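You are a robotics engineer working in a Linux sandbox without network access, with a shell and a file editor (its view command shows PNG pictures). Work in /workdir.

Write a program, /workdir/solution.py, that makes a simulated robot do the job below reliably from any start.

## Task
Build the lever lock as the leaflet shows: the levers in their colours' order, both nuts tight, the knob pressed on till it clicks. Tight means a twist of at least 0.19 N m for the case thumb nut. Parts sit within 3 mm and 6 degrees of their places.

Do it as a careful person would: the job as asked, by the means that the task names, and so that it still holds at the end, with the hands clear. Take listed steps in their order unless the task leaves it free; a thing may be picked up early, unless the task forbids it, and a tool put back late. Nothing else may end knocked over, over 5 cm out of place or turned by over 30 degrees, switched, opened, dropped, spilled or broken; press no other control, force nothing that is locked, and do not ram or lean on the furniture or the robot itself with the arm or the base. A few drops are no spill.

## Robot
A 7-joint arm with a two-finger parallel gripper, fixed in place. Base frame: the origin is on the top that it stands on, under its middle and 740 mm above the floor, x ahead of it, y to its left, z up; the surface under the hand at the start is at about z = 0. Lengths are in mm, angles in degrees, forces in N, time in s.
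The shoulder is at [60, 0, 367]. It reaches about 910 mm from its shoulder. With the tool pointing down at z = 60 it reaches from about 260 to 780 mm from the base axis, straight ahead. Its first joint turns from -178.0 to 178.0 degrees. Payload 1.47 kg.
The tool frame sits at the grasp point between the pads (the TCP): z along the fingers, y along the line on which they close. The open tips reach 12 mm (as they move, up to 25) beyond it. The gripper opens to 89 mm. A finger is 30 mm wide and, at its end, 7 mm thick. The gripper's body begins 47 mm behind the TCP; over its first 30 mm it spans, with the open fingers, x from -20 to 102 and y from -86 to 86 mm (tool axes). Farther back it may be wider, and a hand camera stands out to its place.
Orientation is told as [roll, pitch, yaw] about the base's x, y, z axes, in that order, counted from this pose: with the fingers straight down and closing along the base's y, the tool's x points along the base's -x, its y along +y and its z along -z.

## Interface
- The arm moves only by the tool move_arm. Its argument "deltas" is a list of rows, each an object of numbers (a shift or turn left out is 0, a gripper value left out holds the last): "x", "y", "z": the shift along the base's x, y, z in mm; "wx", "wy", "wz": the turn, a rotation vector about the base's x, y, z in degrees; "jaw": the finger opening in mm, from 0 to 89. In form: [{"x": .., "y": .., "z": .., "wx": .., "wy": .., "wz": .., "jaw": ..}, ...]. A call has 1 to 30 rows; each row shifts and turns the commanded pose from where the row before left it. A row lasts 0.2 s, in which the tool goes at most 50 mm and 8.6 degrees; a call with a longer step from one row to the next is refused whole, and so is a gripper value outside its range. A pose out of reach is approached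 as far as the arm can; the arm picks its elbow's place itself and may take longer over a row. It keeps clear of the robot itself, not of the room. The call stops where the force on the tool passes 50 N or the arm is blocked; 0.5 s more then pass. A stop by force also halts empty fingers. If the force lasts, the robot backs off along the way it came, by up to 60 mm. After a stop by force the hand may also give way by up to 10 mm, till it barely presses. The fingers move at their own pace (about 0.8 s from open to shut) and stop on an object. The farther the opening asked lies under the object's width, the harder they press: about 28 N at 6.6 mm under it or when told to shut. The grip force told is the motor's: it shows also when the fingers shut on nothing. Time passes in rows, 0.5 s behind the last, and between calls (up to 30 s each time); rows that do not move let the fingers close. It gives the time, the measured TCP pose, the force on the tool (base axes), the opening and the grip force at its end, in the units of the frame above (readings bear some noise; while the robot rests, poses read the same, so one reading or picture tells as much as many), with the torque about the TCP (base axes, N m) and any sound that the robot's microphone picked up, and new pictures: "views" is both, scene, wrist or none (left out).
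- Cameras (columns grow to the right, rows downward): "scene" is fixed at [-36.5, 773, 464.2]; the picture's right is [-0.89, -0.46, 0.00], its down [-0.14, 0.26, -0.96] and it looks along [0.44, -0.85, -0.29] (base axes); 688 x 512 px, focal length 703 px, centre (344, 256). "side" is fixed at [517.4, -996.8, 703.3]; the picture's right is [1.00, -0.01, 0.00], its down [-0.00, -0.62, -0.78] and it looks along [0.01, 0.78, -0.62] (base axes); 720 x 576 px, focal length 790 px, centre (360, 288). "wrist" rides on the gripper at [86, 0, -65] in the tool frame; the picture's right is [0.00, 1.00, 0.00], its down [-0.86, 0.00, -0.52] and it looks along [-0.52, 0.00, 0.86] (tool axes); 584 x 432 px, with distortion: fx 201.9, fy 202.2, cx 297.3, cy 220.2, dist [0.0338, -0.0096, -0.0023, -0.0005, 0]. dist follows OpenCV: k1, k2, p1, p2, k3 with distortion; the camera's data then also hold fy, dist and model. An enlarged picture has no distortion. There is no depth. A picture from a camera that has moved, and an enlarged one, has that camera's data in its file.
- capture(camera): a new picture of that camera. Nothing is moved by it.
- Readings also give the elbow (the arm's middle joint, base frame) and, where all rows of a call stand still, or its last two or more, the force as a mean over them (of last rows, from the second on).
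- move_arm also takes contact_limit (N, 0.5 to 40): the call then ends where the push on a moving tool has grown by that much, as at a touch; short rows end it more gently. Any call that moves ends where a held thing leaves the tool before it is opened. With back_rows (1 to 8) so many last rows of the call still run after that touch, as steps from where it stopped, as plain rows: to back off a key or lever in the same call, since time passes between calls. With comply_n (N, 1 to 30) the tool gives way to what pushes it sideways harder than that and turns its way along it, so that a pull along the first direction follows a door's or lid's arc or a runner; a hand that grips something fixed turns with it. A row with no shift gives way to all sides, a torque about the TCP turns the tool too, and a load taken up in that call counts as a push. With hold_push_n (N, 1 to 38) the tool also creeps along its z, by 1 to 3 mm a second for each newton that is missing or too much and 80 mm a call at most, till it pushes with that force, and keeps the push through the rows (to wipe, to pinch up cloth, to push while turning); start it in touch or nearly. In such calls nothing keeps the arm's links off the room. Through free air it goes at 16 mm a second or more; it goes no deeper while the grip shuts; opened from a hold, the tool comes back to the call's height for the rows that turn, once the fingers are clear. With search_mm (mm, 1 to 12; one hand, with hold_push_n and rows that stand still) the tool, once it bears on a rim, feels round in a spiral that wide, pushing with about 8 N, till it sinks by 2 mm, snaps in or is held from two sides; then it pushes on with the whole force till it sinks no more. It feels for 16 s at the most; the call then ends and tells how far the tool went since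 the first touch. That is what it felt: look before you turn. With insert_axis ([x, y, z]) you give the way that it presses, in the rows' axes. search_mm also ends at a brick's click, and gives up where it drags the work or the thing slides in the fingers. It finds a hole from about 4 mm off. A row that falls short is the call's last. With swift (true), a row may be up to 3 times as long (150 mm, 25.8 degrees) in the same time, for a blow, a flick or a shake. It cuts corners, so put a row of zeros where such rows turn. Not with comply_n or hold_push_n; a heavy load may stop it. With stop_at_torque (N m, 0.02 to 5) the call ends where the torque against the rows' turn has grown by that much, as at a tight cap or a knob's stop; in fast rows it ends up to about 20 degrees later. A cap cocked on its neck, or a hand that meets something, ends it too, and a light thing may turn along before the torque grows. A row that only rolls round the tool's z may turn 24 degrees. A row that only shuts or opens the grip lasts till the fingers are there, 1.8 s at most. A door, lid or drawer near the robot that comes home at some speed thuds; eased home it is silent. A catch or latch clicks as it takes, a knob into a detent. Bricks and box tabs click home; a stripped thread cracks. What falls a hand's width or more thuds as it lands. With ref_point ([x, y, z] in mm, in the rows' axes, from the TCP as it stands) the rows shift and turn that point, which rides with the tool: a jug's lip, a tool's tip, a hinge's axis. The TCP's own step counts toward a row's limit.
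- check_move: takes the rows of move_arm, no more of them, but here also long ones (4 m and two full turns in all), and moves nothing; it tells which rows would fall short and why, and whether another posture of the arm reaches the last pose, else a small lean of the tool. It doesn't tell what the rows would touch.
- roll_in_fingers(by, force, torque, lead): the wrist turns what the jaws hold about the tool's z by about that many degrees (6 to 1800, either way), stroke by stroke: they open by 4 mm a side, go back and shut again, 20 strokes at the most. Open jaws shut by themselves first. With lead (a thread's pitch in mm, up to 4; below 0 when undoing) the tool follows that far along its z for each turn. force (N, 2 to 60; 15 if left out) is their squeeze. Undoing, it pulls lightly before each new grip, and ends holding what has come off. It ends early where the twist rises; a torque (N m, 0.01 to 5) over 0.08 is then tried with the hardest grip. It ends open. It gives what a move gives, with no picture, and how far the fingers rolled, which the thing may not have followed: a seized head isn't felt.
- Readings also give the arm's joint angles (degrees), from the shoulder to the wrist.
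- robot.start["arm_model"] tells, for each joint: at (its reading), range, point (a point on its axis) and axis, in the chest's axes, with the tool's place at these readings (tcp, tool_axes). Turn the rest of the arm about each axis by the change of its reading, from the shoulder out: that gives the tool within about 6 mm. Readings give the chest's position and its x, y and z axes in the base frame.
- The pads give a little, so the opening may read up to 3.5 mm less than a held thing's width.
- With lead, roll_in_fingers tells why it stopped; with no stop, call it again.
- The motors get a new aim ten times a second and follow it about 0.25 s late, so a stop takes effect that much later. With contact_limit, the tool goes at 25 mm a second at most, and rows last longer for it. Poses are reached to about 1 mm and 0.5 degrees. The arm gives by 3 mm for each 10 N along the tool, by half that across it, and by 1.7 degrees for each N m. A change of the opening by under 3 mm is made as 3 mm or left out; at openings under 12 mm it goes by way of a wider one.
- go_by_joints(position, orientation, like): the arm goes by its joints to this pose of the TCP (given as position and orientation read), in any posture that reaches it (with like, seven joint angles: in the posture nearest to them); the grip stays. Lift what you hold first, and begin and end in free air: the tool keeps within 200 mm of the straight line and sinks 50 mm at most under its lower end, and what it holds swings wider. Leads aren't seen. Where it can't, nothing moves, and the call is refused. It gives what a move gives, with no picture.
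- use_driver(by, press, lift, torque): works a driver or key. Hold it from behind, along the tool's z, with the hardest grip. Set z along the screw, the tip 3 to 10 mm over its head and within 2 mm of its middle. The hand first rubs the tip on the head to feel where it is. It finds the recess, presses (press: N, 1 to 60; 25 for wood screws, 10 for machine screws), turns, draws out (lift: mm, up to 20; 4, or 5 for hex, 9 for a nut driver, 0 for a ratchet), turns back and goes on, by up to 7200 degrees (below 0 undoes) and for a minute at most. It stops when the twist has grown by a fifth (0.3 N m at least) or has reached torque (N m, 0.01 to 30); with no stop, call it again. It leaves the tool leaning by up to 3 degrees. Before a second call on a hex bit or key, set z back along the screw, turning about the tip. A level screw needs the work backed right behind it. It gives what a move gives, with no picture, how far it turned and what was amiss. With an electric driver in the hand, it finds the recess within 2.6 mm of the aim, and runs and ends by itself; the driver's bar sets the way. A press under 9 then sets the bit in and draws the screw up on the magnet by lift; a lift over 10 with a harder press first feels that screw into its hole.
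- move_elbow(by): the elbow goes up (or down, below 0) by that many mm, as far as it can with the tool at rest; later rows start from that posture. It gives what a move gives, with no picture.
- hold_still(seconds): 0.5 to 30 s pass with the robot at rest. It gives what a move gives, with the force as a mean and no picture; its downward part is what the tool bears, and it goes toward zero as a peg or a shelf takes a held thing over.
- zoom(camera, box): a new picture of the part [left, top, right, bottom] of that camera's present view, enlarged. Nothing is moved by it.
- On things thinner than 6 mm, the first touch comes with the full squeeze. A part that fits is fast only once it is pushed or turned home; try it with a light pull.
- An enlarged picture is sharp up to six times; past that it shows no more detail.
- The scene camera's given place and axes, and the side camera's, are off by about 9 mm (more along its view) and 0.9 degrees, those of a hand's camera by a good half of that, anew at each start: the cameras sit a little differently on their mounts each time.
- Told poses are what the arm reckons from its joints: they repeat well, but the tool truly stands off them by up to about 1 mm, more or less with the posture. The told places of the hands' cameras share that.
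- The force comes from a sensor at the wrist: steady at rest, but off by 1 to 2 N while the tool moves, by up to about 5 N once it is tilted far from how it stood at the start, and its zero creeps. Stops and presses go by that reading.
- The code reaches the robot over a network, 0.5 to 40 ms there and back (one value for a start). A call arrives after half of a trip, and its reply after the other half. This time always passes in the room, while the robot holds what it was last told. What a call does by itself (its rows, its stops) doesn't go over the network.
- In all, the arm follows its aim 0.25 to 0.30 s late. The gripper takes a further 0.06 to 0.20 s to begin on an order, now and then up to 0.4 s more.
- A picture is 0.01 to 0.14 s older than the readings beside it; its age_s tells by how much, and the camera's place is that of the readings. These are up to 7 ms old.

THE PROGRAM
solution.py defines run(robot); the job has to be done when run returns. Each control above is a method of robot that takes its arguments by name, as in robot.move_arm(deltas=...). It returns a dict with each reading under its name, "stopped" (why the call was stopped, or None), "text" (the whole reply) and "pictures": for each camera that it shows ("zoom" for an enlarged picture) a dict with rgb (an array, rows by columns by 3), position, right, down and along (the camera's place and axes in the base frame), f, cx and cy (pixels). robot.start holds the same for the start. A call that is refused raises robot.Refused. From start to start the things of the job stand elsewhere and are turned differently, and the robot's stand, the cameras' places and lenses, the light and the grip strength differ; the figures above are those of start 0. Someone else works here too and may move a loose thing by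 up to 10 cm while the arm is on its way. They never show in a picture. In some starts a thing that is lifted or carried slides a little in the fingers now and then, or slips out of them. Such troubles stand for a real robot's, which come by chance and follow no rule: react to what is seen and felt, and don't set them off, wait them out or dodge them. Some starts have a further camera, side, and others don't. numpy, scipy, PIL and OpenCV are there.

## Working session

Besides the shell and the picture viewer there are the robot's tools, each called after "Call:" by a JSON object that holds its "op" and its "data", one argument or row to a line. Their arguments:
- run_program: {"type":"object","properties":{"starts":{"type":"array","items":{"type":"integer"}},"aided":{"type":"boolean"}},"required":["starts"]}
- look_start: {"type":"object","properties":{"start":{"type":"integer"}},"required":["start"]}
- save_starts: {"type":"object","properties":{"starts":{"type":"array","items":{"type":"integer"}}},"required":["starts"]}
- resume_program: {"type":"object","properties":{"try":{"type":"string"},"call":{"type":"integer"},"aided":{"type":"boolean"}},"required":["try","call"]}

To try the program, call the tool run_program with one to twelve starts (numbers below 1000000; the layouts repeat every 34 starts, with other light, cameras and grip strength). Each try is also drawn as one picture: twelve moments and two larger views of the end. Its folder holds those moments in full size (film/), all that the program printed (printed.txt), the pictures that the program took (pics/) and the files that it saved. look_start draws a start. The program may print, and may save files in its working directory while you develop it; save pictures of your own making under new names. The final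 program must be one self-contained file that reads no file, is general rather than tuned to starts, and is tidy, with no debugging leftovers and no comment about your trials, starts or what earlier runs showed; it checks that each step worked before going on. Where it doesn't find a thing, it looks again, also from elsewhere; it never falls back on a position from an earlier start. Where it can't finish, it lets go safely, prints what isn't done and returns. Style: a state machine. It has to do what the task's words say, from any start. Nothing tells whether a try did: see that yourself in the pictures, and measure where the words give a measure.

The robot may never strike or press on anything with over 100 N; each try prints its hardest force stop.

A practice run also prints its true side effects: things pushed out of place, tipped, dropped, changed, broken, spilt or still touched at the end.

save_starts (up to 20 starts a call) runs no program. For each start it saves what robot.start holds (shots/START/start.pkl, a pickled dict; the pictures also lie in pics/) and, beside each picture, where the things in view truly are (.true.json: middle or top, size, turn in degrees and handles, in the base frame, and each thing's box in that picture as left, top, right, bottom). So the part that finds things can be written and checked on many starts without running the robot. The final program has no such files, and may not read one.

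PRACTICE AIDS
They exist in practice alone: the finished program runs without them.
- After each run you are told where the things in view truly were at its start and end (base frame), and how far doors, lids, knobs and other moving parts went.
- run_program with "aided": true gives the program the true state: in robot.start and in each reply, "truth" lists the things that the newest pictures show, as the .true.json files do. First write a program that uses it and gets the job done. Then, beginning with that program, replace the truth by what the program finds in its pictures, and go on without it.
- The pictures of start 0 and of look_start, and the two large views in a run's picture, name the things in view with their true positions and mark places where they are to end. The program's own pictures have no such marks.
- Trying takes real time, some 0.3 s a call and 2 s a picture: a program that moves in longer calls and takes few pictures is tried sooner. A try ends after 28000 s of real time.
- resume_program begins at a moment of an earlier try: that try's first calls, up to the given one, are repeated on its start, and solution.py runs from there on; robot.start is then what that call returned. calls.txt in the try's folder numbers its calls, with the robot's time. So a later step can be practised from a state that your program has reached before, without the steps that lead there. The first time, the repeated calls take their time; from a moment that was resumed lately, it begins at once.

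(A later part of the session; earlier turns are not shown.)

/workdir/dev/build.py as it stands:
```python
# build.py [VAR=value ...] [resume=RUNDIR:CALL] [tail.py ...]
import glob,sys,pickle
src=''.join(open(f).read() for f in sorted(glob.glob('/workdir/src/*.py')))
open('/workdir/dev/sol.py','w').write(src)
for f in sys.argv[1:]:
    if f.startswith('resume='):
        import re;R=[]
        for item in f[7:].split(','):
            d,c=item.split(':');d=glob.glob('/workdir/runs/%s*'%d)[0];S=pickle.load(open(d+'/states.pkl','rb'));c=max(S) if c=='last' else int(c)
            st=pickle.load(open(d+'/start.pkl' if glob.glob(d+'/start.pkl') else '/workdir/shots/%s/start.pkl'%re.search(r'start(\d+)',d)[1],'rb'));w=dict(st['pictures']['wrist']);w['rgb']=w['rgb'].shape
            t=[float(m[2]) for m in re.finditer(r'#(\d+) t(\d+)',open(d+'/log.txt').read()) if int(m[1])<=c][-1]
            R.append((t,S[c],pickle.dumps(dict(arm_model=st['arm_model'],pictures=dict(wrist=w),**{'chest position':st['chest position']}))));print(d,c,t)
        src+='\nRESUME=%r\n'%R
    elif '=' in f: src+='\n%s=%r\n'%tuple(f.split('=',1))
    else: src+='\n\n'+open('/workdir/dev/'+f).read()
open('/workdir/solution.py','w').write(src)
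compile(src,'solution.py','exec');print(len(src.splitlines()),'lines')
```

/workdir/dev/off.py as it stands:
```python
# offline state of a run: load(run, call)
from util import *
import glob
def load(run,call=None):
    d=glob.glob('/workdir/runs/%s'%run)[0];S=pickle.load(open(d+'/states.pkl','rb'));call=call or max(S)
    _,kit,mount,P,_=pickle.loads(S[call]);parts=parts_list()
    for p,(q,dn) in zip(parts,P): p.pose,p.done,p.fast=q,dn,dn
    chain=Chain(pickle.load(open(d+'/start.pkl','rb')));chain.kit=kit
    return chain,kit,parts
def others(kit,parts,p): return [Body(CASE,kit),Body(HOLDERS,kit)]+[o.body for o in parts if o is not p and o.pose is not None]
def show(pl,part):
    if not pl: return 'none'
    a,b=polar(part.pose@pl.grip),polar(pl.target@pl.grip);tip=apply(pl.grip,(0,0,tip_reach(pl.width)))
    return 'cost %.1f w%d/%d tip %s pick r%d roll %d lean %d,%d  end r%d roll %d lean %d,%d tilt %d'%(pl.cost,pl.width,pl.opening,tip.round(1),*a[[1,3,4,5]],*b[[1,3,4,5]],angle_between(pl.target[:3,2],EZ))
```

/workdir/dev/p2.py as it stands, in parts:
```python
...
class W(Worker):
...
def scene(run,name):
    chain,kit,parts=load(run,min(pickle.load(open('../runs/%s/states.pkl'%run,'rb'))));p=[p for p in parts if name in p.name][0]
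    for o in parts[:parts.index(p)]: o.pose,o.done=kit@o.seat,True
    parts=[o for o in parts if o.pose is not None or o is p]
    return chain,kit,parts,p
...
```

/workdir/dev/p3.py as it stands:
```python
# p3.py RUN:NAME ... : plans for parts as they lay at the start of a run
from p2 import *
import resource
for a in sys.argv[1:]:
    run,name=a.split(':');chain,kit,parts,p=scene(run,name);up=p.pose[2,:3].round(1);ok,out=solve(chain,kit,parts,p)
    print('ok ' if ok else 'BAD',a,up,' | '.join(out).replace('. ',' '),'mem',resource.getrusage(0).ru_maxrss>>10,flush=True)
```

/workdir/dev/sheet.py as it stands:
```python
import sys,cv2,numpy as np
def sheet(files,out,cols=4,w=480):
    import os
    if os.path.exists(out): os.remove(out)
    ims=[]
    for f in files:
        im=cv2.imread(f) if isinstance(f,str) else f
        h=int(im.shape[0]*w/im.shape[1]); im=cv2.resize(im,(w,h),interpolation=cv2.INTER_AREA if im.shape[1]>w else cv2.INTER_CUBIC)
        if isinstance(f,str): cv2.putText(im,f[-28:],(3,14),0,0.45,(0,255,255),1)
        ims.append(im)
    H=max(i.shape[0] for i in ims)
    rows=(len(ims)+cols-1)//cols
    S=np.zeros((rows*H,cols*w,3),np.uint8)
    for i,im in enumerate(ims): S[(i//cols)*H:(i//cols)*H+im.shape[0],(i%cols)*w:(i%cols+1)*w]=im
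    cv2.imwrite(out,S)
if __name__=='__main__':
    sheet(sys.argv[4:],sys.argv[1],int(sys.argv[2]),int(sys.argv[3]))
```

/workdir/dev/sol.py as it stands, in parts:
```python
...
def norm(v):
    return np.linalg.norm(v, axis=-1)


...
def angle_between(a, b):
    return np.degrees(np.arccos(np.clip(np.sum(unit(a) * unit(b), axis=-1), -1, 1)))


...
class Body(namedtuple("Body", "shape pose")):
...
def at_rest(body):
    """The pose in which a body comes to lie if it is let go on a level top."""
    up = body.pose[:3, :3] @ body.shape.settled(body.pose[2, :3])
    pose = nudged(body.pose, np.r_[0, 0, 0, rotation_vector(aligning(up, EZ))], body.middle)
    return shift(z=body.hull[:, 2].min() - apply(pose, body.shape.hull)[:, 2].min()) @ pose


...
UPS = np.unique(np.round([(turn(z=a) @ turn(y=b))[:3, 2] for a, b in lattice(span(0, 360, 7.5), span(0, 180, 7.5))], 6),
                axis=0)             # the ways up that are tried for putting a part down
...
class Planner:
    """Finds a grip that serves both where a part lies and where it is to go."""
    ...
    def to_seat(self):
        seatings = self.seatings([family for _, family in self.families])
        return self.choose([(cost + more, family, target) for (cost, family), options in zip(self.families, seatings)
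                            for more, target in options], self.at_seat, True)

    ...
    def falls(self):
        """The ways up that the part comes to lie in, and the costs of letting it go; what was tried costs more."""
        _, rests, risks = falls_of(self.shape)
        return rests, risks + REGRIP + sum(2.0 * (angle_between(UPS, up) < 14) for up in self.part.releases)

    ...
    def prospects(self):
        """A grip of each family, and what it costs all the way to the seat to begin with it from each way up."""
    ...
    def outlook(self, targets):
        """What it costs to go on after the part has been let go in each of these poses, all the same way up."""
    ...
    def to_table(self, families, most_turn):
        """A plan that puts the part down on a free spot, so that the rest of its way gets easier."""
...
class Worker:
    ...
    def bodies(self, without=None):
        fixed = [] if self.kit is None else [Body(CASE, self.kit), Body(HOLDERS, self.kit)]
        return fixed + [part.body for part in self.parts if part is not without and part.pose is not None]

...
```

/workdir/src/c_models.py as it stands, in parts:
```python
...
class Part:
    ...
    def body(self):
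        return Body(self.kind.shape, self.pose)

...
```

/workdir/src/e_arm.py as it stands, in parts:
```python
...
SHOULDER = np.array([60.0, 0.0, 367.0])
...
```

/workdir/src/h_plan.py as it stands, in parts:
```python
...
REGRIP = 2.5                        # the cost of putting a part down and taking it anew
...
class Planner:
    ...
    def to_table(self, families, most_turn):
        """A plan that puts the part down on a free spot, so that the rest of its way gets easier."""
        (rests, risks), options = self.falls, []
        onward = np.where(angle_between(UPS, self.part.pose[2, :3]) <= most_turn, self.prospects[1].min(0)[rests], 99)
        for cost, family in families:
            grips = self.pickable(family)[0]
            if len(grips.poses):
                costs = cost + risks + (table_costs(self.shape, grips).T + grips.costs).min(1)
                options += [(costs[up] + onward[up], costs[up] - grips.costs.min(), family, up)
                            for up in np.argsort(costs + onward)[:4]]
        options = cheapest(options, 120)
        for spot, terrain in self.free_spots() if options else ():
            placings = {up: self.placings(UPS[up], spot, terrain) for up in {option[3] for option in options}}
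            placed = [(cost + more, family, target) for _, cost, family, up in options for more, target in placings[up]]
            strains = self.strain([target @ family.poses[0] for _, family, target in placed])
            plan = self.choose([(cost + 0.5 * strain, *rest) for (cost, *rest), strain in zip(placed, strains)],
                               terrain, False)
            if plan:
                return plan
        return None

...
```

```bash
cd /workdir/dev && cat > p4.py <<'E'
# p4.py RUN:NAME : best plan for each way up
from p2 import *
for a in sys.argv[1:]:
    run,name=a.split(':');chain,kit,parts,p=scene(run,name);w=W(kit,parts);w.part=p
    print(a,'r',norm((p.body.middle-SHOULDER)[:2]).round())
    for step in range(2):
        pl=Planner(chain,kit,w.bodies(p),p);s=pl.to_seat();print(' seat',show(s,p))
        rests=pl.falls[0];print(' prospects',{tuple(UPS[r].round(1)):round(float(pl.prospects[1].min(0)[r]),1) for r in np.unique(rests) if np.isfinite(pl.falls[1][rests==r]).any()})
        ch=pl.choose
        def choose(options,terrain,seating):
            ups={}
            for o in options: ups.setdefault(tuple(o[2][2,:3].round(1)),[]).append(o)
            res=[(ch(o,terrain,seating),u) for u,o in ups.items()]
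            for r,u in sorted([x for x in res if x[0]],key=lambda x:x[0].cost)[:8]: print('   ',np.array(u),show(r,p),'outlook %.1f risk %.1f'%(pl.outlook([r.target])[0],pl.falls[1][(UPS@r.target[2,:3]).argmax()]))
            return ch(options,terrain,seating)
        pl.choose=choose;r=pl.to_table(pl.families,180)
        if not r: break
        p.pose=at_rest(Body(p.kind.shape,r.target))
E
python3 p4.py 025_start8:keep 025_start27:follower 025_start14:curtain 2>&1 | sed 's/np.float64//g'
```

```text
025_start8:keep r 541.0
 seat none
 prospects {((-1.0), (0.0), (0.0)): 14.8, ((-0.0), (-1.0), (0.0)): 7.6, ((-0.0), (-0.0), (-1.0)): 14.8, ((0.0), (0.0), (1.0)): 2.4, ((0.0), (1.0), (0.0)): 6.6, ((1.0), (-0.0), (0.0)): 14.1}
    [-1.  0.  0.] cost 18.9 w32/43 tip [12.7 -1.5 16. ] pick r539 roll -8 lean 0,0  end r549 roll 4 lean 0,0 tilt 90 outlook 15.5 risk 2.6
    [-1.   0.  -0.1] cost 20.6 w32/43 tip [12.7 -1.5 16. ] pick r539 roll -8 lean 0,0  end r549 roll 4 lean 7,0 tilt 97 outlook 15.5 risk 3.4
    [-1.   0.   0.1] cost 20.6 w32/43 tip [12.7 -1.5 16. ] pick r539 roll -8 lean 0,0  end r549 roll 4 lean -7,0 tilt 82 outlook 15.5 risk 3.4
    [-1.   0.1 -0. ] cost 20.8 w32/43 tip [11.4 -4.4 16. ] pick r541 roll -8 lean -1,9  end r549 roll 12 lean 0,2 tilt 90 outlook 15.5 risk 4.3
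    [-1.  -0.1  0. ] cost 21.5 w32/43 tip [11.4 -1.5 16. ] pick r535 roll -8 lean 1,-9  end r547 roll -2 lean 0,-2 tilt 89 outlook 15.5 risk 4.4
    [0. 1. 0.] cost 21.9 w32/43 tip [ 6.4 -4.4 16. ] pick r549 roll -8 lean -4,29  end r557 roll -116 lean 53,26 tilt 90 outlook 12.8 risk 3.5
    [ 0.   1.  -0.1] cost 23.3 w32/43 tip [ 6.4 -4.4 16. ] pick r549 roll -8 lean -4,29  end r551 roll -82 lean 60,1 tilt 97 outlook 12.8 risk 4.3
    [0.  1.  0.1] cost 23.4 w32/43 tip [ 6.4 -4.4 16. ] pick r549 roll -8 lean -4,29  end r556 roll -120 lean 55,22 tilt 82 outlook 12.8 risk 4.3
 seat none
 prospects {((-1.0), (0.0), (0.0)): 14.8, ((-0.0), (-1.0), (0.0)): 7.6, ((-0.0), (-0.0), (-1.0)): 14.8, ((0.0), (0.0), (1.0)): 2.4, ((0.0), (1.0), (0.0)): 6.6, ((1.0), (-0.0), (0.0)): 14.1}
    [-1.  0.  0.] cost 18.9 w32/43 tip [12.7 -1.5 16. ] pick r549 roll 4 lean 0,0  end r549 roll 4 lean 0,0 tilt 90 outlook 15.5 risk 2.6
    [-1.   0.  -0.1] cost 20.6 w32/43 tip [12.7 -1.5 16. ] pick r549 roll 4 lean 0,0  end r549 roll 4 lean 7,0 tilt 97 outlook 15.5 risk 3.4
    [-1.   0.   0.1] cost 20.6 w32/43 tip [12.7 -1.5 16. ] pick r549 roll 4 lean 0,0  end r549 roll 4 lean -7,0 tilt 82 outlook 15.5 risk 3.4
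    [-1.   0.1 -0. ] cost 20.8 w32/43 tip [11.4 -4.4 16. ] pick r551 roll 4 lean 0,9  end r549 roll 12 lean 0,2 tilt 90 outlook 15.5 risk 4.3
    [-1.  -0.1  0. ] cost 21.4 w32/43 tip [11.4 -1.5 16. ] pick r545 roll 4 lean 0,-9  end r547 roll -2 lean 0,-2 tilt 89 outlook 15.5 risk 4.4
    [0. 1. 0.] cost 21.9 w32/43 tip [ 6.4 -4.4 16. ] pick r559 roll 4 lean 2,29  end r557 roll -116 lean 53,26 tilt 90 outlook 12.8 risk 3.5
    [ 0.   1.  -0.1] cost 23.3 w32/43 tip [ 6.4 -4.4 16. ] pick r559 roll 4 lean 2,29  end r551 roll -82 lean 60,1 tilt 97 outlook 12.8 risk 4.3
    [0.  1.  0.1] cost 23.4 w32/43 tip [ 6.4 -4.4 16. ] pick r559 roll 4 lean 2,29  end r556 roll -120 lean 55,22 tilt 82 outlook 12.8 risk 4.3
025_start27:follower r 798.0
 seat none
 prospects {((-1.0), (0.1), (0.0)): 9.9, ((-0.3), (-1.0), (0.0)): 8.1, ((-0.2), (0.7), (-0.7)): 11.6, ((-0.0), (-1.0), (0.0)): 5.7, ((-0.0), (-0.0), (-1.0)): 13.5, ((0.0), (0.0), (1.0)): 1.0, ((0.0), (0.7), (-0.7)): 12.2, ((0.1), (-1.0), (0.0)): 9.9, ((0.2), (0.7), (-0.7)): 11.6, ((1.0), (0.1), (0.0)): 9.9}
    [ 1.   0.3 -0.1] cost 17.5 w20/28 tip [ 0.  -0.  32.1] pick r801 roll 11 lean -5,-30  end r537 roll -41 lean 14,-16 tilt 97 outlook 10.6 risk 3.5
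    [ 1.   0.3 -0. ] cost 17.6 w20/28 tip [ 0.  -0.  32.1] pick r801 roll 11 lean -5,-30  end r534 roll -70 lean 28,-9 tilt 90 outlook 10.6 risk 3.1
    [ 0.9  0.3 -0.3] cost 17.9 w20/28 tip [ 0.  -0.  32.1] pick r801 roll 11 lean -5,-30  end r527 roll 47 lean -11,-10 tilt 104 outlook 10.6 risk 4.2
    [ 1.   0.1 -0.1] cost 18.1 w20/28 tip [ 0.  -0.  32.1] pick r801 roll 11 lean -5,-30  end r538 roll -31 lean 18,-14 tilt 97 outlook 10.6 risk 3.4
    [ 1.   0.1 -0. ] cost 18.6 w20/31 tip [ 2.9  0.8 30.1] pick r799 roll -168 lean -5,-30  end r518 roll -122 lean -20,-22 tilt 90 outlook 10.6 risk 2.6
    [ 0.9  0.4 -0.1] cost 19.6 w20/31 tip [ 2.6  1.5 28.1] pick r796 roll 15 lean 7,-33  end r536 roll -46 lean 21,-9 tilt 97 outlook 10.6 risk 4.2
    [ 0.9  0.4 -0.3] cost 19.7 w20/31 tip [ 2.6  1.5 28.1] pick r796 roll 15 lean 7,-33  end r539 roll -45 lean 15,-5 tilt 104 outlook 10.6 risk 4.5
 seat none
 prospects {((-1.0), (0.1), (0.0)): 9.9, ((-0.3), (-1.0), (0.0)): 8.1, ((-0.2), (0.7), (-0.7)): 11.6, ((-0.0), (-1.0), (0.0)): 5.7, ((-0.0), (-0.0), (-1.0)): 13.5, ((0.0), (0.0), (1.0)): 1.0, ((0.0), (0.7), (-0.7)): 12.2, ((0.1), (-1.0), (0.0)): 9.9, ((0.2), (0.7), (-0.7)): 11.6, ((1.0), (0.1), (0.0)): 9.9}
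    [0.2 0.1 1. ] cost 10.0 w20/31 tip [ 2.9  0.8 10.6] pick r540 roll 138 lean -25,31  end r544 roll 47 lean 25,23 tilt 15 outlook 1.0 risk 4.3
    [0.3 0.  1. ] cost 10.2 w20/31 tip [ 2.9  0.8 10.6] pick r540 roll 138 lean -25,31  end r544 roll 48 lean 24,24 tilt 15 outlook 1.0 risk 4.3
    [0.1 0.  1. ] cost 10.5 w20/31 tip [-2.9 -0.8 23.3] pick r544 roll -41 lean -11,16  end r537 roll -103 lean 60,14 tilt 7 outlook 1.0 risk 3.4
    [0.1 0.1 1. ] cost 10.7 w20/31 tip [-2.9 -0.8 23.3] pick r544 roll -41 lean -11,16  end r536 roll -104 lean 61,13 tilt 7 outlook 1.0 risk 3.4
    [0.4 0.1 0.9] cost 10.9 w20/31 tip [ 0.   0.  14.1] pick r540 roll 138 lean -18,23  end r542 roll 47 lean 27,25 tilt 22 outlook 1.0 risk 5.4
    [0.4 0.  0.9] cost 11.1 w20/31 tip [ 0.   0.  14.1] pick r540 roll 138 lean -18,23  end r543 roll 49 lean 26,26 tilt 22 outlook 1.0 risk 5.5
    [0.3 0.2 0.9] cost 11.2 w20/31 tip [ 0.   0.  14.1] pick r540 roll 138 lean -18,23  end r534 roll 74 lean 38,4 tilt 22 outlook 1.0 risk 5.2
    [0. 0. 1.] cost 11.8 w20/26 tip [ 3.   0.  16.1] pick r538 roll -36 lean -28,15  end r543 roll -118 lean 52,28 tilt 0 outlook 1.0 risk 2.7
025_start14:curtain r 734.0
 seat none
 prospects {((-1.0), (0.0), (0.0)): 8.9, ((-1.0), (-0.1), (0.0)): 10.1, ((-1.0), (0.1), (0.0)): 10.1, ((-1.0), (-0.3), (0.0)): 8.9, ((-1.0), (0.3), (0.0)): 8.9, ((-0.9), (-0.4), (0.0)): 10.1, ((-0.9), (0.4), (0.0)): 10.1, ((-0.9), (-0.5), (0.0)): 7.8, ((-0.9), (0.5), (0.0)): 8.9, ((-0.8), (-0.6), (0.0)): 7.1, ((-0.8), (0.6), (0.0)): 6.7, ((-0.7), (-0.7), (0.0)): 6.4, ((-0.7), (0.7), (0.0)): 6.0, ((-0.6), (-0.8), (0.0)): 6.9, ((-0.0), (-0.0), (-1.0)): 1.4, ((0.0), (0.0), (1.0)): 1.7, ((0.8), (0.6), (0.0)): 10.1, ((0.9), (-0.5), (0.0)): 9.0, ((0.9), (0.5), (0.0)): 8.9, ((0.9), (-0.4), (0.0)): 10.1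, ((0.9), (0.4), (0.0)): 10.1, ((1.0), (-0.3), (0.0)): 8.9, ((1.0), (0.3), (0.0)): 8.9, ((1.0), (-0.0), (0.0)): 8.9}
    [-0.9 -0.5  0. ] cost 13.8 w18/29 tip [ 5.2  3.  11.2] pick r731 roll 88 lean 0,-5  end r543 roll 11 lean 0,0 tilt 90 outlook 9.6 risk 2.7
    [-0.8 -0.6 -0. ] cost 14.0 w18/29 tip [ 5.2  3.  11.2] pick r731 roll 88 lean 0,-5  end r541 roll 63 lean 3,-6 tilt 90 outlook 9.0 risk 2.7
    [-0.7 -0.7  0. ] cost 15.6 w18/29 tip [ 2.6  1.5 11.2] pick r731 roll 88 lean 0,-5  end r548 roll -64 lean 6,13 tilt 90 outlook 8.3 risk 2.7
    [-0.8 -0.6 -0.1] cost 15.7 w18/29 tip [5.2 3.  9.2] pick r731 roll 88 lean 0,-5  end r543 roll 2 lean 7,-7 tilt 97 outlook 9.6 risk 3.6
    [-1.  -0.3  0. ] cost 16.4 w18/25 tip [-0. -0. -3.] pick r725 roll -90 lean -9,-20  end r542 roll 87 lean 9,0 tilt 90 outlook 9.6 risk 2.7
    [-1.  -0.3  0.1] cost 16.9 w18/25 tip [-0. -0. -3.] pick r725 roll -90 lean -9,-20  end r537 roll -65 lean -2,1 tilt 82 outlook 9.6 risk 3.4
    [-1.  -0.3 -0.1] cost 17.4 w18/25 tip [-0. -0. -3.] pick r725 roll -90 lean -9,-20  end r542 roll 86 lean 17,0 tilt 97 outlook 9.6 risk 3.4
 seat none
 prospects {((-1.0), (0.0), (0.0)): 8.9, ((-1.0), (-0.1), (0.0)): 10.1, ((-1.0), (0.1), (0.0)): 10.1, ((-1.0), (-0.3), (0.0)): 8.9, ((-1.0), (0.3), (0.0)): 8.9, ((-0.9), (-0.4), (0.0)): 10.1, ((-0.9), (0.4), (0.0)): 10.1, ((-0.9), (-0.5), (0.0)): 7.8, ((-0.9), (0.5), (0.0)): 8.9, ((-0.8), (-0.6), (0.0)): 7.1, ((-0.8), (0.6), (0.0)): 6.7, ((-0.7), (-0.7), (0.0)): 6.4, ((-0.7), (0.7), (0.0)): 6.0, ((-0.6), (-0.8), (0.0)): 6.9, ((-0.0), (-0.0), (-1.0)): 1.4, ((0.0), (0.0), (1.0)): 1.7, ((0.8), (0.6), (0.0)): 10.1, ((0.9), (-0.5), (0.0)): 9.0, ((0.9), (0.5), (0.0)): 8.9, ((0.9), (-0.4), (0.0)): 10.1, ((0.9), (0.4), (0.0)): 10.1, ((1.0), (-0.3), (0.0)): 8.9, ((1.0),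 (0.3), (0.0)): 8.9, ((1.0), (-0.0), (0.0)): 8.9}
    [-0.2 -0.1 -1. ] cost 11.4 w18/29 tip [2.6 1.5 9. ] pick r550 roll 11 lean -3,10  end r549 roll -110 lean 60,23 tilt 165 outlook 1.5 risk 4.2
    [-0.3 -0.2 -0.9] cost 11.7 w18/29 tip [ 2.6  1.5 11. ] pick r548 roll 11 lean -3,10  end r549 roll -110 lean 53,20 tilt 157 outlook 1.5 risk 5.4
    [-0.4 -0.1 -0.9] cost 11.7 w18/29 tip [ 2.9  0.8 11. ] pick r547 roll 9 lean 11,7  end r544 roll -95 lean 57,5 tilt 157 outlook 1.5 risk 5.4
    [-0.1 -0.1 -1. ] cost 11.8 w18/29 tip [ 0.   0.  10.3] pick r553 roll 11 lean -1,20  end r550 roll -111 lean 58,22 tilt 172 outlook 1.5 risk 3.4
    [-0.1 -0.  -1. ] cost 11.8 w18/29 tip [ 0.   0.  10.3] pick r552 roll 8 lean 12,17  end r545 roll -96 lean 62,6 tilt 172 outlook 1.5 risk 3.4
    [-0.2 -0.1  1. ] cost 12.1 w18/29 tip [ 2.6  1.5 15. ] pick r536 roll -169 lean -6,-8  end r549 roll -110 lean 60,23 tilt 14 outlook 1.8 risk 4.2
    [-0.4 -0.  -0.9] cost 12.1 w18/29 tip [ 2.9  0.8 11. ] pick r547 roll 9 lean 11,7  end r548 roll -112 lean 54,19 tilt 157 outlook 1.5 risk 5.4
    [-0.3 -0.2  0.9] cost 12.4 w18/29 tip [ 2.6  1.5 13. ] pick r538 roll -169 lean -6,-8  end r549 roll -110 lean 53,20 tilt 22 outlook 1.8 risk 5.4
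```

```bash
cd /workdir && dev/E <<'E'
sub('src/h_plan.py','''        (rests, risks), options = self.falls, []
        onward = np.where(angle_between(UPS, self.part.pose[2, :3]) <= most_turn, self.prospects[1].min(0)[rests], 99)
''','''        (rests, risks), turns, options = self.falls, angle_between(UPS, self.part.pose[2, :3]), []
        onward = np.where(turns <= most_turn, self.prospects[1].min(0)[rests], 99)
        risks = risks + 2 * REGRIP * ((turns[rests] < 30) & (onward > 2 * REGRIP))      # no nearer to the right way up
''')
E
python3 dev/build.py && cd dev && (python3 p3.py 025_start8:keep 025_start22:keep 025_start19:keep 025_start6:follower 025_start27:follower 024_start21:follower 025_start14:curtain 024_start13:knob > /tmp/a.txt 2>&1 & python3 p2.py 1 2 > /tmp/b.txt 2>&1; wait; cat /tmp/a.txt /tmp/b.txt)
```

```text
2238 lines
ok  025_start8:keep [-1.  0. -0.] T[0 1 0.] c21.9 L29>59 j81 6s | T[0 0 1.] c11.4 L30>59 j68 4s | seat c2.4 L0>0 j30 1s mem 225
ok  025_start22:keep [-1.  0.  0.] T[ 0   1  -0.1] c21.6 L29>60 j38 3s | seat c9.3 L40>49 j80 5s mem 235
ok  025_start19:keep [-1.  0.  0.] T[ 0 -1  0.] c19.1 L30>60 j12 3s | seat c9.0 L29>59 j14 5s mem 235
ok  025_start6:follower [-1.   0.3 -0. ] T[-1   0.3 -0 ]* c24.6 L29>30 j16 3s | T[-0.4  0.1  0.9] c11.0 L30>37 j10 3s | seat c1.2 L0>0 j16 1s mem 241
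ok  025_start27:follower [1.  0.2 0. ] T[ 1   0.3 -0.1] c22.5 L30>22 j10 3s | T[0.2 0.1 1 ] c10.0 L40>34 j75 4s | seat c1.0 L0>0 j25 1s mem 241
ok  024_start21:follower [-1.   0.2  0. ] T[-1   0.3 -0 ] c22.5 L30>30 j16 3s | T[-0.1  0   1 ] c9.6 L50>32 j92 4s | seat c1.0 L0>0 j24 1s mem 241
ok  025_start14:curtain [-0.8 -0.6 -0. ] T[-1  0  0.] c17.9 L22>17 j18 4s | T[0 0 1.] c9.7 L60>30 j57 4s | seat c1.3 L0>0 j22 1s mem 243
ok  024_start13:knob [ 0.  -0.1 -1. ] T[-0.5  0.9  0 ] c15.4 L56>40 j14 6s | seat c4.9 L48>39 j46 1s mem 249
ok  dead r329 up[ 0.  -0.6 -0.8] T[ 0.  -0.7  0.7] c19.0 L54>45 j56 6s | seat c2.8 L0>0 j22 1s
ok  dead r449 up[-0. -1.  0.] T[ 0.  -0.7  0.7] c17.1 L0>45 j20 3s | seat c2.8 L0>0 j24 1s
BAD red r450 up[-0. -0. -1.] T[ 0.  0. -1.]* c55.0 L0>0 j14 2s | T[ 0.  0. -1.]* c57.1 L0>0 j16 3s | T[ 0.1 -0.2 -1. ]* c57.5 L0>15 j16 2s | T[ 0.1  0.2 -1. ]* c57.5 L0>15 j16 2s | T[-0.1  0.2 -1. ]* c57.6 L0>14 j14 2s | LOOP
ok  red r541 up[-0. -0.  1.] seat c2.9 L0>0 j26 1s
ok  follower r349 up[-0.6 -0.8 -0. ] T[-0.1 -0.5  0.9] c15.6 L30>40 j39 3s | seat c1.3 L0>0 j14 1s
ok  follower r723 up[-1.   0.2 -0. ] T[-0.1  0.   1. ] c9.5 L50>32 j7 3s | seat c1.0 L0>0 j21 1s
ok  curtain r276 up[-0. -0.  1.] seat c2.1 L9>10 j12 1s
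ok  curtain r541 up[-0.6 -0.8  0. ] T[-0.1 -0.2  1. ] c11.9 L12>65 j46 4s ref1 | seat c1.3 L0>0 j23 1s
ok  latch r379 up[-0. -1. -0.] T[ 0.  -0.7  0.7] c17.4 L8>45 j20 4s | seat c1.9 L0>0 j23 0s
ok  latch r707 up[ 0.  -0.8 -0.6] T[ 0.  -0.6  0.8] c21.4 L39>55 j31 2s | seat c1.9 L0>0 j19 0s
ok  keep r581 up[-1. -0. -0.] T[ 0. -1.  0.] c18.6 L29>60 j44 6s | seat c9.2 L29>59 j14 5s
ok  keep r596 up[-1.  0. -0.] T[ 0. -1.  0.] c18.5 L50>40 j22 4s | seat c7.3 L49>40 j18 5s
BAD cover r236 up[-0.  0. -1.] NONE
BAD cover r784 up[ 0.  0. -1.] NONE
ok  first r288 up[ 0.  0. -1.] T[-0.7 -0.7 -0.1] c22.0 L20>62 j19 3s | T[-0.4 -0.4  0.8] c9.9 L29>22 j17 3s | seat c1.0 L0>0 j23 1s
ok  first r741 up[-0. -0. -1.] T[ 0.  0. -1.]* c30.3 L14>14 j17 2s | T[ 0.9  0.5 -0.1] c20.1 L59>22 j33 5s | T[0.6 0.4 0.7] c10.8 L20>25 j20 3s | seat c1.0 L0>0 j28 1s
ok  spindle r604 up[-0.7 -0.7  0. ] T[-0.7 -0.7  0. ]* c18.7 L0>2 j30 3s | seat c8.1 L40>49 j57 3s
ok  spindle r475 up[ 0. -1.  0.] seat c7.9 L37>50 j8 3s
ok  knob r814 up[-0.8 -0.5  0.3] T[-0.9 -0.2  0.3] c11.4 L33>24 j20 3s | seat c4.3 L22>50 j35 1s
ok  knob r423 up[-0.7 -0.6  0.3] seat c4.4 L42>30 j26 1s
BAD key r462 up[-1.  -0.2  0.2] T[-1.   0.   0.1] c18.6 L10>2 j26 3s | T[-1.   0.   0.1] c20.5 L1>2 j26 3s | T[-1.   0.  -0.1] c20.7 L8>7 j28 3s | T[-1.   0.   0.1] c22.5 L3>2 j27 3s | T[-1.   0.  -0.1] c22.7 L8>7 j28 3s | LOOP
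ok  key r427 up[ 0. -1. -0.] T[ 0. -1.  0.] c19.5 L0>0 j9 2s | seat c6.8 L30>59 j13 1s
```

```bash
cd /workdir && for s in 8 22 19; do grep -n "== next_part" runs/025_start$s/log.txt | awk '{print $3,$4,$5,$6,$7}' | tr '\n' ';' | cut -c1-700; echo; done; cat dev/build.py; cat dev/S; cat dev/L
```

```text
None call 86 real 147;dead bolt call 112 real;red lever call 139 real;yellow lever call 167 real;green lever call 195 real;blue lever call 223 real;white lever call 251 real;follower call 279 real 384;curtain call 309 real 412;latch bolt call 344 real;keep call 365 real 490;keep call 389 real 521;keep call 413 real 561;keep call 435 real 594;keep call 457 real 625;keep call 479 real 653;keep call 500 real 683;keep call 524 real 713;keep call 546 real 752;keep call 570 real 779;keep call 596 real 814;keep call 618 real 839;

None call 107 real 231;dead bolt call 134 real;red lever call 162 real;yellow lever call 194 real;yellow lever call 307 real;yellow lever call 334 real;green lever call 360 real;blue lever call 390 real;white lever call 418 real;follower call 445 real 644;curtain call 474 real 675;latch bolt call 483 real;latch bolt call 508 real;latch bolt call 535 real;keep call 560 real 791;keep call 585 real 817;keep call 611 real 848;keep call 652 real 908;keep call 694 real 973;keep call 719 real 1010;keep call 745 real 1037;keep call 771 real 1065;keep call 797 real 1095;keep call 822 real 1124;keep call 847 real 1154;keep call 872 real 1185;

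None call 87 real 138;dead bolt call 116 real;red lever call 142 real;yellow lever call 169 real;green lever call 195 real;blue lever call 222 real;white lever call 248 real;follower call 275 real 392;curtain call 302 real 421;latch bolt call 328 real;keep call 351 real 490;keep call 375 real 525;keep call 401 real 565;cover call 449 real 645;first nut call 552 real;second nut call 678 real;spindle call 707 real 1229;knob call 741 real 1304;key call 796 real 1433;

# build.py [VAR=value ...] [resume=RUNDIR:CALL] [tail.py ...]
import glob,sys,pickle
src=''.join(open(f).read() for f in sorted(glob.glob('/workdir/src/*.py')))
open('/workdir/dev/sol.py','w').write(src)
for f in sys.argv[1:]:
    if f.startswith('resume='):
        import re;R=[]
        for item in f[7:].split(','):
            d,c=item.split(':');d=glob.glob('/workdir/runs/%s*'%d)[0];S=pickle.load(open(d+'/states.pkl','rb'));c=max(S) if c=='last' else int(c)
            st=pickle.load(open(d+'/start.pkl' if glob.glob(d+'/start.pkl') else '/workdir/shots/%s/start.pkl'%re.search(r'start(\d+)',d)[1],'rb'));w=dict(st['pictures']['wrist']);w['rgb']=w['rgb'].shape
            t=[float(m[2]) for m in re.finditer(r'#(\d+) t(\d+)',open(d+'/log.txt').read()) if int(m[1])<=c][-1]
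            R.append((t,S[c],pickle.dumps(dict(arm_model=st['arm_model'],pictures=dict(wrist=w),**{'chest position':st['chest position']}))));print(d,c,t)
        src+='\nRESUME=%r\n'%R
    elif '=' in f: src+='\n%s=%r\n'%tuple(f.split('=',1))
    else: src+='\n\n'+open('/workdir/dev/'+f).read()
open('/workdir/solution.py','w').write(src)
compile(src,'solution.py','exec');print(len(src.splitlines()),'lines')
#!/usr/bin/env python3
# S RUN : per part: looks(e) picks(p) insertion tries(i) surveys(S) table(T) failures(!), lowest scores
import sys,glob,re
for d in sorted(glob.glob('/workdir/runs/%s*'%sys.argv[1])):
    out={};cur='-';real=0
    try: L=open(d+'/log.txt').read().splitlines()
    except: continue
    for l in L:
        m=re.match(r'== (\w+) (.*) call (\d+) real (\d+)',l)
        if m:
            st,p,c,real=m.groups()
            if st!='next_part': cur=p.replace(' lever','').replace(' bolt','')[:6]
            out[cur]=out.get(cur,'')+{'survey':'S','inspect':'e','pick':'p','park':'P','set_down':'T','tighten':'t','press':'k'}.get(st,'')
        elif l.startswith('  kit moved'): out[cur]+='i'
        elif l.startswith('!!'): out[cur]+='!%s '%c
        elif l.startswith('Traceback'): out[cur]+='CRASH'
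    print(d.split('/')[-1],'real',real,' '.join('%s:%s'%(k,v) for k,v in out.items() if v not in('epi','S','','epit','epik') ))
#!/bin/bash
# L RUN : fits, plans and failures ; L RUN a b : everything between two calls
f=$(ls -d /workdir/runs/$1*|head -1)/log.txt
if [ -z "$2" ]; then grep -E '^  (F[0-9]|plan|kit)|^!!|== (survey|finish)|Trace|Error' $f | sed 's/best_fit //; s/fit_in_//; s/score //; s/moved //' | cut -c1-150
else awk -v a=$2 -v b=$3 '/^    #/{n=substr($1,2)+0} /^==/{n=$(NF-2)} n>=a&&n<=b' $f | sed 's/move_a //; s/contact=/c=/;s/^ *//' | cut -c1-${4:-170}; fi
```

```bash
cd /workdir && python3 dev/build.py "STOP=keep" resume=025_start8:344,025_start22:535,025_start19:328 t_log.py
```

```text
/workdir/runs/025_start8 344 444.0
/workdir/runs/025_start22 535 725.0
/workdir/runs/025_start19 328 439.0
2324 lines
```

Call:
{"op": "resume_program", "data": {
  "try": "025_start8",
  "call": 344,
  "aided": true
}}

```text
start 8: the program ran to its end; ended at 906 s after 318 calls; force stops 0; side effects: none; picture: runs/026_start8/film.png
truly, at the start (base frame, mm): dead bolt middle [330.0, -132.0, 31.0], turned 56.0 degrees; red lock lever middle [340.0, 39.0, 21.0], turned -45.0 degrees; yellow lock lever middle [258.0, -43.0, 21.0], turned -45.0 degrees; green lock lever middle [381.0, 80.0, 21.0], turned -45.0 degrees; blue lock lever middle [217.0, -84.0, 21.0], turned -45.0 degrees; white lock lever middle [299.0, -2.0, 21.0], turned -45.0 degrees; key curtain middle [527.0, -513.0, 12.0], turned 7.0 degrees; latch follower middle [583.0, -385.0, 25.0], turned -45.0 degrees; latch bolt middle [613.0, -119.0, 20.0], turned 147.0 degrees; bolt keep middle [421.0, -402.0, 15.0], turned -133.0 degrees; clear lock cover middle [698.0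, -295.0, 27.0], turned -45.0 degrees; knob spindle middle [428.0, -293.0, 41.0], turned -45.0 degrees; bit key middle [474.0, -339.0, 53.0], turned -45.0 degrees; case thumb nut middle [322.0, -331.0, 7.0], turned -84.0 degrees; case thumb nut middle [354.0, -257.0, 18.0], turned 119.0 degrees; door knob middle [677.0, -430.0, 33.0], turned -83.0 degrees
truly, at the end (base frame, mm): dead bolt middle [483.0, -213.0, 46.0], turned -45.0 degrees; red lock lever middle [467.0, -197.0, 38.0], turned -45.0 degrees; yellow lock lever middle [467.0, -197.0, 41.0], turned -45.0 degrees; green lock lever middle [467.0, -197.0, 44.0], turned -45.0 degrees; blue lock lever middle [467.0, -196.0, 47.0], turned -45.0 degrees; white lock lever middle [466.0, -197.0, 50.0], turned -45.0 degrees; key curtain middle [493.0, -183.0, 45.0], turned -45.0 degrees; latch follower middle [469.0, -128.0, 47.0], turned -45.0 degrees; latch bolt middle [528.0, -176.0, 42.0], turned -45.0 degrees; bolt keep middle [432.0, -445.0, 15.0], turned 117.0 degrees; clear lock cover middle [698.0, -295.0, 27.0], turned -45.0 degrees; knob spindle middle [428.0, -293.0, 41.0], turned -45.0 degrees; bit key middle [474.0, -339.0, 53.0], turned -45.0 degrees; case thumb nut middle [322.0, -331.0, 7.0], turned -84.0 degrees; case thumb nut middle [354.0, -257.0, 18.0], turned 119.0 degrees; door knob middle [677.0, -430.0, 33.0], turned -83.0 degrees
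Trouble: the fingers did not close on the keep
kit [480.5 -176.9 0.0] -45.0
Not done: keep, cover, first nut, second nut, spindle, knob, key
```

```bash
cd /workdir && dev/L 026_start8 | head -70; dev/L 026_start8 344 400 200 | head -90
```

```text
  F0 keep 0.67 seen 620 [-0.4 -0.1 -0.2 -0.3 -0.0 -0.1] at [117.7 -201.4 15.3] tilt 89.9
  plan TABLE cost 21.9 w32/43 tip [6.4 -4.4 16.0] pick r548 roll -8 lean -4,29  end r557 roll -116 lean 53,26 tilt 90
  F1 hand keep 0.74 seen 202 [-0.4 0.8 -0.1 0.1 -0.1 0.1] at [117.4 -202.5 26.6] tilt 89.9
  F2 hand keep 0.74 seen 202 [-0.6 -0.1 -0.4 0.1 -0.2 -0.1] at [120.0 -269.7 116.2] tilt 90.2
  F3 keep 0.62 seen 378 [0.2 0.1 0.0 -0.0 0.0 -0.0] at [120.4 -269.9 58.1] tilt 89.9
  plan TABLE cost 11.4 w30/41 tip [0.0 5.9 23.1] pick r569 roll -24 lean -12,27  end r549 roll -88 lean 59,-2 tilt 0
  F4 keep 0.64 seen 559 [5.3 -13.0 -42.3 -24.9 86.5 1.1] at [125.7 -282.9 15.9] tilt 179.8
  plan TABLE cost 18.2 w13/24 tip [8.1 4.4 17.4] pick r548 roll 151 lean 13,-26  end r557 roll -87 lean 59,-2 tilt 90
  F5 hand keep 0.76 seen 146 [-0.2 -0.5 -0.4 0.0 0.1 -0.3] at [125.1 -282.6 28.1] tilt 179.7
  F6 hand keep 0.74 seen 146 [0.3 1.0 -0.2 0.1 -0.1 0.1] at [122.0 -269.5 117.0] tilt 90.0
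  F7 keep 0.18 seen 379 [-18.4 -10.6 -43.1 -119.5 16.3 -119.4] at [102.3 -280.3 14.9] tilt 90.0
  F8 keep 0.61 seen 451 [-0.1 0.4 -0.5 -137.2 116.4 -0.2] at [106.9 -212.1 16.1] tilt 0.0
  plan seat cost 2.3 w30/41 tip [-0.0 -3.0 23.7] pick r529 roll -54 lean 0,0  end r541 roll -71 lean 0,0 tilt 0
!! FAILURE the fingers did not close on the keep
== survey keep call 440 real 134 mem 348
  F9 keep 0.58 seen 611 [-6.0 3.2 -0.1 -136.8 116.9 0.0] at [100.8 -208.8 16.0] tilt 180.0
  plan TABLE cost 19.7 w13/24 tip [8.1 -1.5 13.7] pick r522 roll 124 lean 32,-22  end r561 roll 96 lean -49,6 tilt 90
  F10 hand keep 0.81 seen 126 [-0.3 -0.1 -0.9 0.1 -0.3 0.1] at [100.0 -209.1 39.6] tilt 179.5
  F11 hand keep 0.83 seen 126 [0.7 -0.0 0.3 -0.1 0.0 0.3] at [120.1 -270.1 116.5] tilt 89.6
  F12 keep 0.26 seen 445 [-23.2 -8.6 -42.6 85.8 -28.4 -5.3] at [97.3 -279.0 16.3] tilt 179.9
  F13 keep 0.61 seen 585 [-0.0 0.2 -0.2 0.0 0.0 -0.0] at [88.7 -300.8 15.9] tilt 179.8
  plan TABLE cost 19.7 w13/24 tip [8.1 -1.5 15.7] pick r537 roll -80 lean -39,6  end r557 roll -87 lean 49,-2 tilt 90
  F14 hand keep 0.80 seen 84 [0.2 0.5 0.1 0.8 0.3 0.6] at [88.8 -300.2 28.1] tilt 179.7
  F15 hand keep 0.82 seen 80 [0.3 0.3 -0.0 -0.2 0.2 -0.3] at [120.4 -269.8 116.2] tilt 90.3
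  F16 keep 0.14 seen 439 [-3.7 -7.5 -31.4 49.6 -68.7 -62.8] at [117.1 -277.7 26.7] tilt 10.4
  F17 keep 0.57 seen 583 [-0.2 0.2 -0.5 0.0 0.3 0.0] at [89.0 -215.1 16.0] tilt 179.9
  plan TABLE cost 21.7 w13/24 tip [8.1 -1.5 13.7] pick r519 roll 94 lean 39,-2  end r561 roll 96 lean -49,6 tilt 90
  F18 hand keep 0.76 seen 85 [0.1 -0.3 0.0 -0.8 0.4 -0.6] at [89.1 -215.4 38.3] tilt 179.5
  F19 hand keep 0.81 seen 85 [-0.0 -0.2 0.2 -0.1 -0.3 0.2] at [120.4 -270.5 114.9] tilt 90.4
  F20 keep 0.26 seen 406 [-7.1 12.6 -42.2 -81.0 40.2 -18.0] at [114.1 -258.2 16.1] tilt 0.1
  F21 keep 0.62 seen 577 [-0.1 0.1 -0.3 -0.1 0.0 -0.1] at [77.3 -305.7 15.9] tilt 179.8
  plan TABLE cost 21.7 w13/24 tip [8.1 -1.5 15.7] pick r531 roll -65 lean -36,16  end r557 roll -87 lean 49,-2 tilt 90
  F22 hand keep 0.83 seen 84 [-0.1 0.4 -0.0 0.8 0.1 0.5] at [77.3 -305.4 27.9] tilt 179.9
  F23 hand keep 0.79 seen 84 [0.2 0.2 -0.0 -0.0 0.3 -0.2] at [120.6 -269.9 116.2] tilt 89.8
== finish keep call 661 real 367 mem 382
#347 t449 n10 d[-148.4 -181.2 -4.7] -> [60.9 -198.4 113.6] F[0.2 0.0 0.0] M[0.02 0.03 0.02] w88.7 j[-38 24 -10 125 8 32 -6] 
miss [0.1 -0.1 0.6]
#350 t455 n24 d[52.0 -43.3 -14.4] -> [128.5 -192.3 99.6] F[0.2 0.0 -0.2] M[0.0 0.02 0.01] w88.7 j[-16 41 -34 107 34 42 114] 
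miss [0.2 -0.1 0.8]
F0 best_fit keep score 0.67 seen 620 moved [-0.4 -0.1 -0.2 -0.3 -0.0 -0.1] at [117.7 -201.4 15.3] tilt 89.9
#353 t468 n24 d[-7.8 -3.9 -12.8] -> [125.6 -200.4 87.5] F[0.4 0.0 -0.4] M[0.02 0.07 0.01] w43.2 j[-42 60 -7 65 2 85 -9] 
miss [-0.1 0.1 1.0]
#355 t470 n8 d[-0.0 0.1 -32.1] c=4 -> [126.3 -200.7 55.3] F[0.3 -0.3 -0.5] M[0.05 0.07 0.0] w43.2 j[-42 64 -7 64 2 83 -9] 
miss [0.8 -0.3 0.2]
#356 t473 n12 d[-0.2 0.5 -25.1] c=3 -> [125.9 -200.7 30.3] F[0.2 -0.1 -0.5] M[0.04 0.05 0.0] w43.2 j[-42 66 -7 63 3 80 -9] 
miss [0.4 -0.3 0.2]
#357 t474 n1 d[0.0 0.0 0.0] -> [125.9 -200.6 30.3] F[0.6 0.5 0.2] M[0.13 0.17 -0.04] w31.9 
#358 t475 n4 d[0.0 0.0 12.1] c=25 -> [125.9 -201.0 41.6] F[0.3 0.0 -2.5] M[0.03 0.06 0.02] w31.9 
miss [0.3 -0.5 -0.6]
F1 fit_in_hand keep score 0.74 seen 202 moved [-0.4 0.8 -0.1 0.1 -0.1 0.1] at [117.4 -202.5 26.6] tilt 89.9
#361 t481 n26 d[-61.1 -57.6 82.7] -> [123.1 -283.7 125.1] F[-0.6 0.9 -2.5] M[0.0 -0.08 -0.12] w31.9 j[-87 73 27 54 19 98 -132] 
miss [-0.2 0.9 0.6]
#363 t484 n12 d[-0.0 -0.1 -50.1] c=4 -> [123.1 -284.0 74.8] F[-0.4 1.0 -2.4] M[-0.02 -0.06 -0.11] w31.9 j[-85 80 26 47 17 97 -135] 
miss [-0.1 0.1 0.0]
#364 t486 n8 d[0.0 -0.0 -10.0] c=3.0 -> [123.4 -284.1 67.0] F[-0.3 0.4 -0.7] M[0.02 -0.07 -0.09] w31.9 j[-84 82 26 45 17 98 -135] stopped in row 8: TOUCH; the commanded pose now lies on the row's line
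#365 t488 n1 d[0.0 0.0 0.0] -> [123.4 -284.1 66.9] F[-0.4 0.9 -0.6] M[0.02 -0.08 -0.1] w43.5 
#366 t489 n6 d[-0.1 0.1 25.0] c=8 -> [123.6 -284.4 92.0] F[-0.5 0.7 -0.7] M[0.04 -0.09 -0.1] w44.1 j[-85 78 26 49 18 98 -134] 
miss [0.3 -0.2 0.0]
#367 t490 n3 d[0.0 0.0 25.0] -> [123.4 -284.3 116.7] F[-0.5 0.9 -0.6] M[0.0 -0.08 -0.12] w44.1 
miss [0.0 -0.1 -0.3]
#369 t494 n12 d[18.3 -19.8 18.6] -> [150.6 -285.0 135.5] F[0.3 -0.1 -0.3] M[0.02 0.04 0.01] w88.7 j[-66 49 15 77 -11 72 -130] 
miss [0.3 0.3 -0.0]
#372 t501 n30 d[0.8 33.0 4.9] -> [128.3 -262.0 141.3] F[0.1 0.1 -0.2] M[0.0 0.01 0.0] w88.7 j[-35 35 -22 103 16 48 42] 
#373 t503 n9 d[-0.1 6.8 1.0] -> [124.0 -257.4 142.9] F[0.3 0.0 -0.1] M[0.02 0.04 0.0] w88.7 j[-28 34 -29 108 23 44 76] 
miss [1.3 -0.8 1.5]
F3 best_fit keep score 0.62 seen 378 moved [0.2 0.1 0.0 -0.0 0.0 -0.0] at [120.4 -269.9 58.1] tilt 89.9
#376 t514 n20 d[5.8 -16.3 -31.7] -> [139.9 -264.9 110.4] F[0.4 -0.1 -0.5] M[0.02 0.08 0.02] w40.9 j[-45 61 -9 60 -3 87 -21] 
miss [0.7 -0.3 -0.3]
#379 t517 n9 d[-49.9 57.0 45.1] -> [64.0 -259.4 155.4] F[0.5 0.0 -0.1] M[0.0 0.06 0.0] w88.7 j[-46 20 -10 123 6 38 -4] 
miss [-0.0 0.3 -0.2]
#382 t522 n24 d[4.2 -77.2 7.8] -> [121.4 -310.6 163.4] F[0.3 0.0 0.1] M[0.0 0.04 0.0] w88.7 j[-74 23 13 124 -12 16 -130] 
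miss [-0.2 0.7 -0.0]
F4 best_fit keep score 0.64 seen 559 moved [5.3 -13.0 -42.3 -24.9 86.5 1.1] at [125.7 -282.9 15.9] tilt 179.8
#385 t534 n30 d[14.4 20.2 -55.0] -> [117.8 -285.7 108.3] F[0.2 0.2 0.1] M[-0.02 0.04 -0.02] w24.9 j[-57 30 4 122 69 7 8] 
#386 t537 n14 d[5.2 7.8 -20.9] -> [116.3 -276.5 87.5] F[0.2 0.2 0.3] M[-0.02 0.04 -0.01] w24.9 j[-56 33 3 120 89 11 68] 
miss [0.8 0.9 -0.1]
#388 t539 n7 d[-1.0 0.7 -26.1] c=4 -> [114.7 -277.1 61.9] F[0.2 0.2 0.1] M[-0.02 0.03 -0.01] w24.9 j[-57 37 3 117 98 11 58] 
miss [-0.1 -0.0 0.5]
#389 t542 n12 d[-0.0 -0.1 -25.1] c=3 -> [114.6 -277.3 36.4] F[0.2 0.2 0.1] M[-0.01 0.03 -0.02] w24.9 j[-56 41 2 114 104 12 51] 
miss [-0.2 -0.2 -0.0]
#390 t543 n1 d[0.0 0.0 0.0] -> [114.6 -277.3 36.3] F[0.1 -0.3 0.1] M[-0.04 -0.03 -0.04] w13.9 
#391 t544 n4 d[0.0 0.0 12.0] c=25 -> [114.5 -276.9 47.9] F[0.3 0.2 -1.7] M[0.01 0.04 -0.02] w13.9 
miss [-0.3 0.3 -0.5]
F5 fit_in_hand keep score 0.76 seen 146 moved [-0.2 -0.5 -0.4 0.0 0.1 -0.3] at [125.1 -282.6 28.1] tilt 179.7
#394 t551 n30 d[-3.7 -14.0 78.5] -> [122.7 -289.3 126.5] F[-0.3 0.7 -2.1] M[-0.06 -0.02 -0.08] w13.9 j[-90 46 18 98 47 61 -108] 
#395 t553 n7 d[-0.6 -2.0 -2.3] -> [124.1 -290.5 125.0] F[-0.4 1.0 -2.1] M[-0.08 -0.04 -0.14] w13.9 j[-94 52 23 92 42 67 -134] 
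miss [1.0 0.8 0.6]
#397 t556 n12 d[-1.4 1.0 -50.8] c=4 -> [122.3 -290.9 74.1] F[-0.2 1.0 -2.1] M[-0.07 -0.02 -0.12] w13.9 j[-94 59 22 89 42 64 -137] 
miss [0.3 0.2 0.1]
#398 t558 n8 d[-0.0 0.0 -10.0] c=3.0 -> [122.7 -290.7 66.0] F[0.0 0.9 0.3] M[-0.07 0.0 -0.15] w13.9 j[-93 60 22 89 42 64 -138] stopped in row 8: TOUCH; the commanded pose now lies on the row's line, a
#399 t560 n1 d[0.0 0.0 0.0] -> [122.6 -290.7 66.0] F[-0.4 1.1 -0.1] M[-0.07 -0.04 -0.14] w25.5 
#400 t561 n6 d[0.0 -0.0 25.0] c=8 -> [122.0 -290.9 90.9] F[-0.4 1.0 -0.5] M[-0.05 -0.06 -0.12] w25.5 j[-94 57 22 91 42 65 -136] 
miss [-0.7 -0.1 -0.1]
== approach keep call 644 real 347 mem 382
plan TABLE cost 21.7 w13/24 tip [8.1 -1.5 15.7] pick r531 roll -65 lean -36,16  end r557 roll -87 lean 49,-2 tilt 90
== pick keep call 648 real 353 mem 382
== lift keep call 651 real 356 mem 382
== carry keep call 653 real 357 mem 382
== set_down keep call 655 real 361 mem 382
F23 fit_in_hand keep score 0.79 seen 84 moved [0.2 0.2 -0.0 -0.0 0.3 -0.2] at [120.6 -269.9 116.2] tilt 89.8
== release keep call 658 real 365 mem 382
== next_part keep call 661 real 367 mem 382
== finish keep call 661 real 367 mem 382
== report keep call 662 real 367 mem 382
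```

```bash
cd /workdir && ls runs/026_start8/ runs/026_start8/pics | head -60; sed -n '370,384p' runs/026_start8/calls.txt | cut -c1-400
```

```text
runs/026_start8/:
F0.pkl
F1.pkl
F10.pkl
F11.pkl
F12.pkl
F13.pkl
F14.pkl
F15.pkl
F16.pkl
F17.pkl
F18.pkl
F19.pkl
F2.pkl
F20.pkl
F21.pkl
F22.pkl
F23.pkl
F3.pkl
F4.pkl
F5.pkl
F6.pkl
F7.pkl
F8.pkl
F9.pkl
calls.txt
film
film.png
log.txt
pics
printed.txt
solution.py
start.pkl
states.pkl
stop.txt
survey0.pkl
survey1.pkl
survey2.pkl
survey3.pkl
survey4.pkl

runs/026_start8/pics:
381_zoom.json
381_zoom.png
385_zoom.json
385_zoom.png
389_zoom.json
389_zoom.png
392_zoom.json
392_zoom.png
397_zoom.json
397_zoom.png
401_zoom.json
401_zoom.png
409_zoom.json
409_zoom.png
413_zoom.json
413_zoom.png
417_zoom.json
417_zoom.png
370 494.2 s zoom
371 494.4 s check_move
372 501.0 s move_arm
373 503.3 s move_arm
374 503.3 s zoom
375 507.9 s check_move
376 513.5 s move_arm
377 513.6 s zoom
378 513.8 s check_move
379 516.8 s move_arm
380 516.8 s zoom
381 517.0 s check_move
382 522.4 s move_arm
383 522.4 s zoom
384 526.6 s check_move
```

```bash
cd /workdir && ls runs/026_start8/pics/*.png | head -9 | tr '\n' ' '; python3 dev/sheet.py dev/s.png 3 500 $(ls runs/026_start8/pics/*.png | head -9 | tail -6)
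```

```text
runs/026_start8/pics/381_zoom.png runs/026_start8/pics/385_zoom.png runs/026_start8/pics/389_zoom.png runs/026_start8/pics/392_zoom.png runs/026_start8/pics/397_zoom.png runs/026_start8/pics/401_zoom.png runs/026_start8/pics/409_zoom.png runs/026_start8/pics/413_zoom.png runs/026_start8/pics/417_zoom.png 
```

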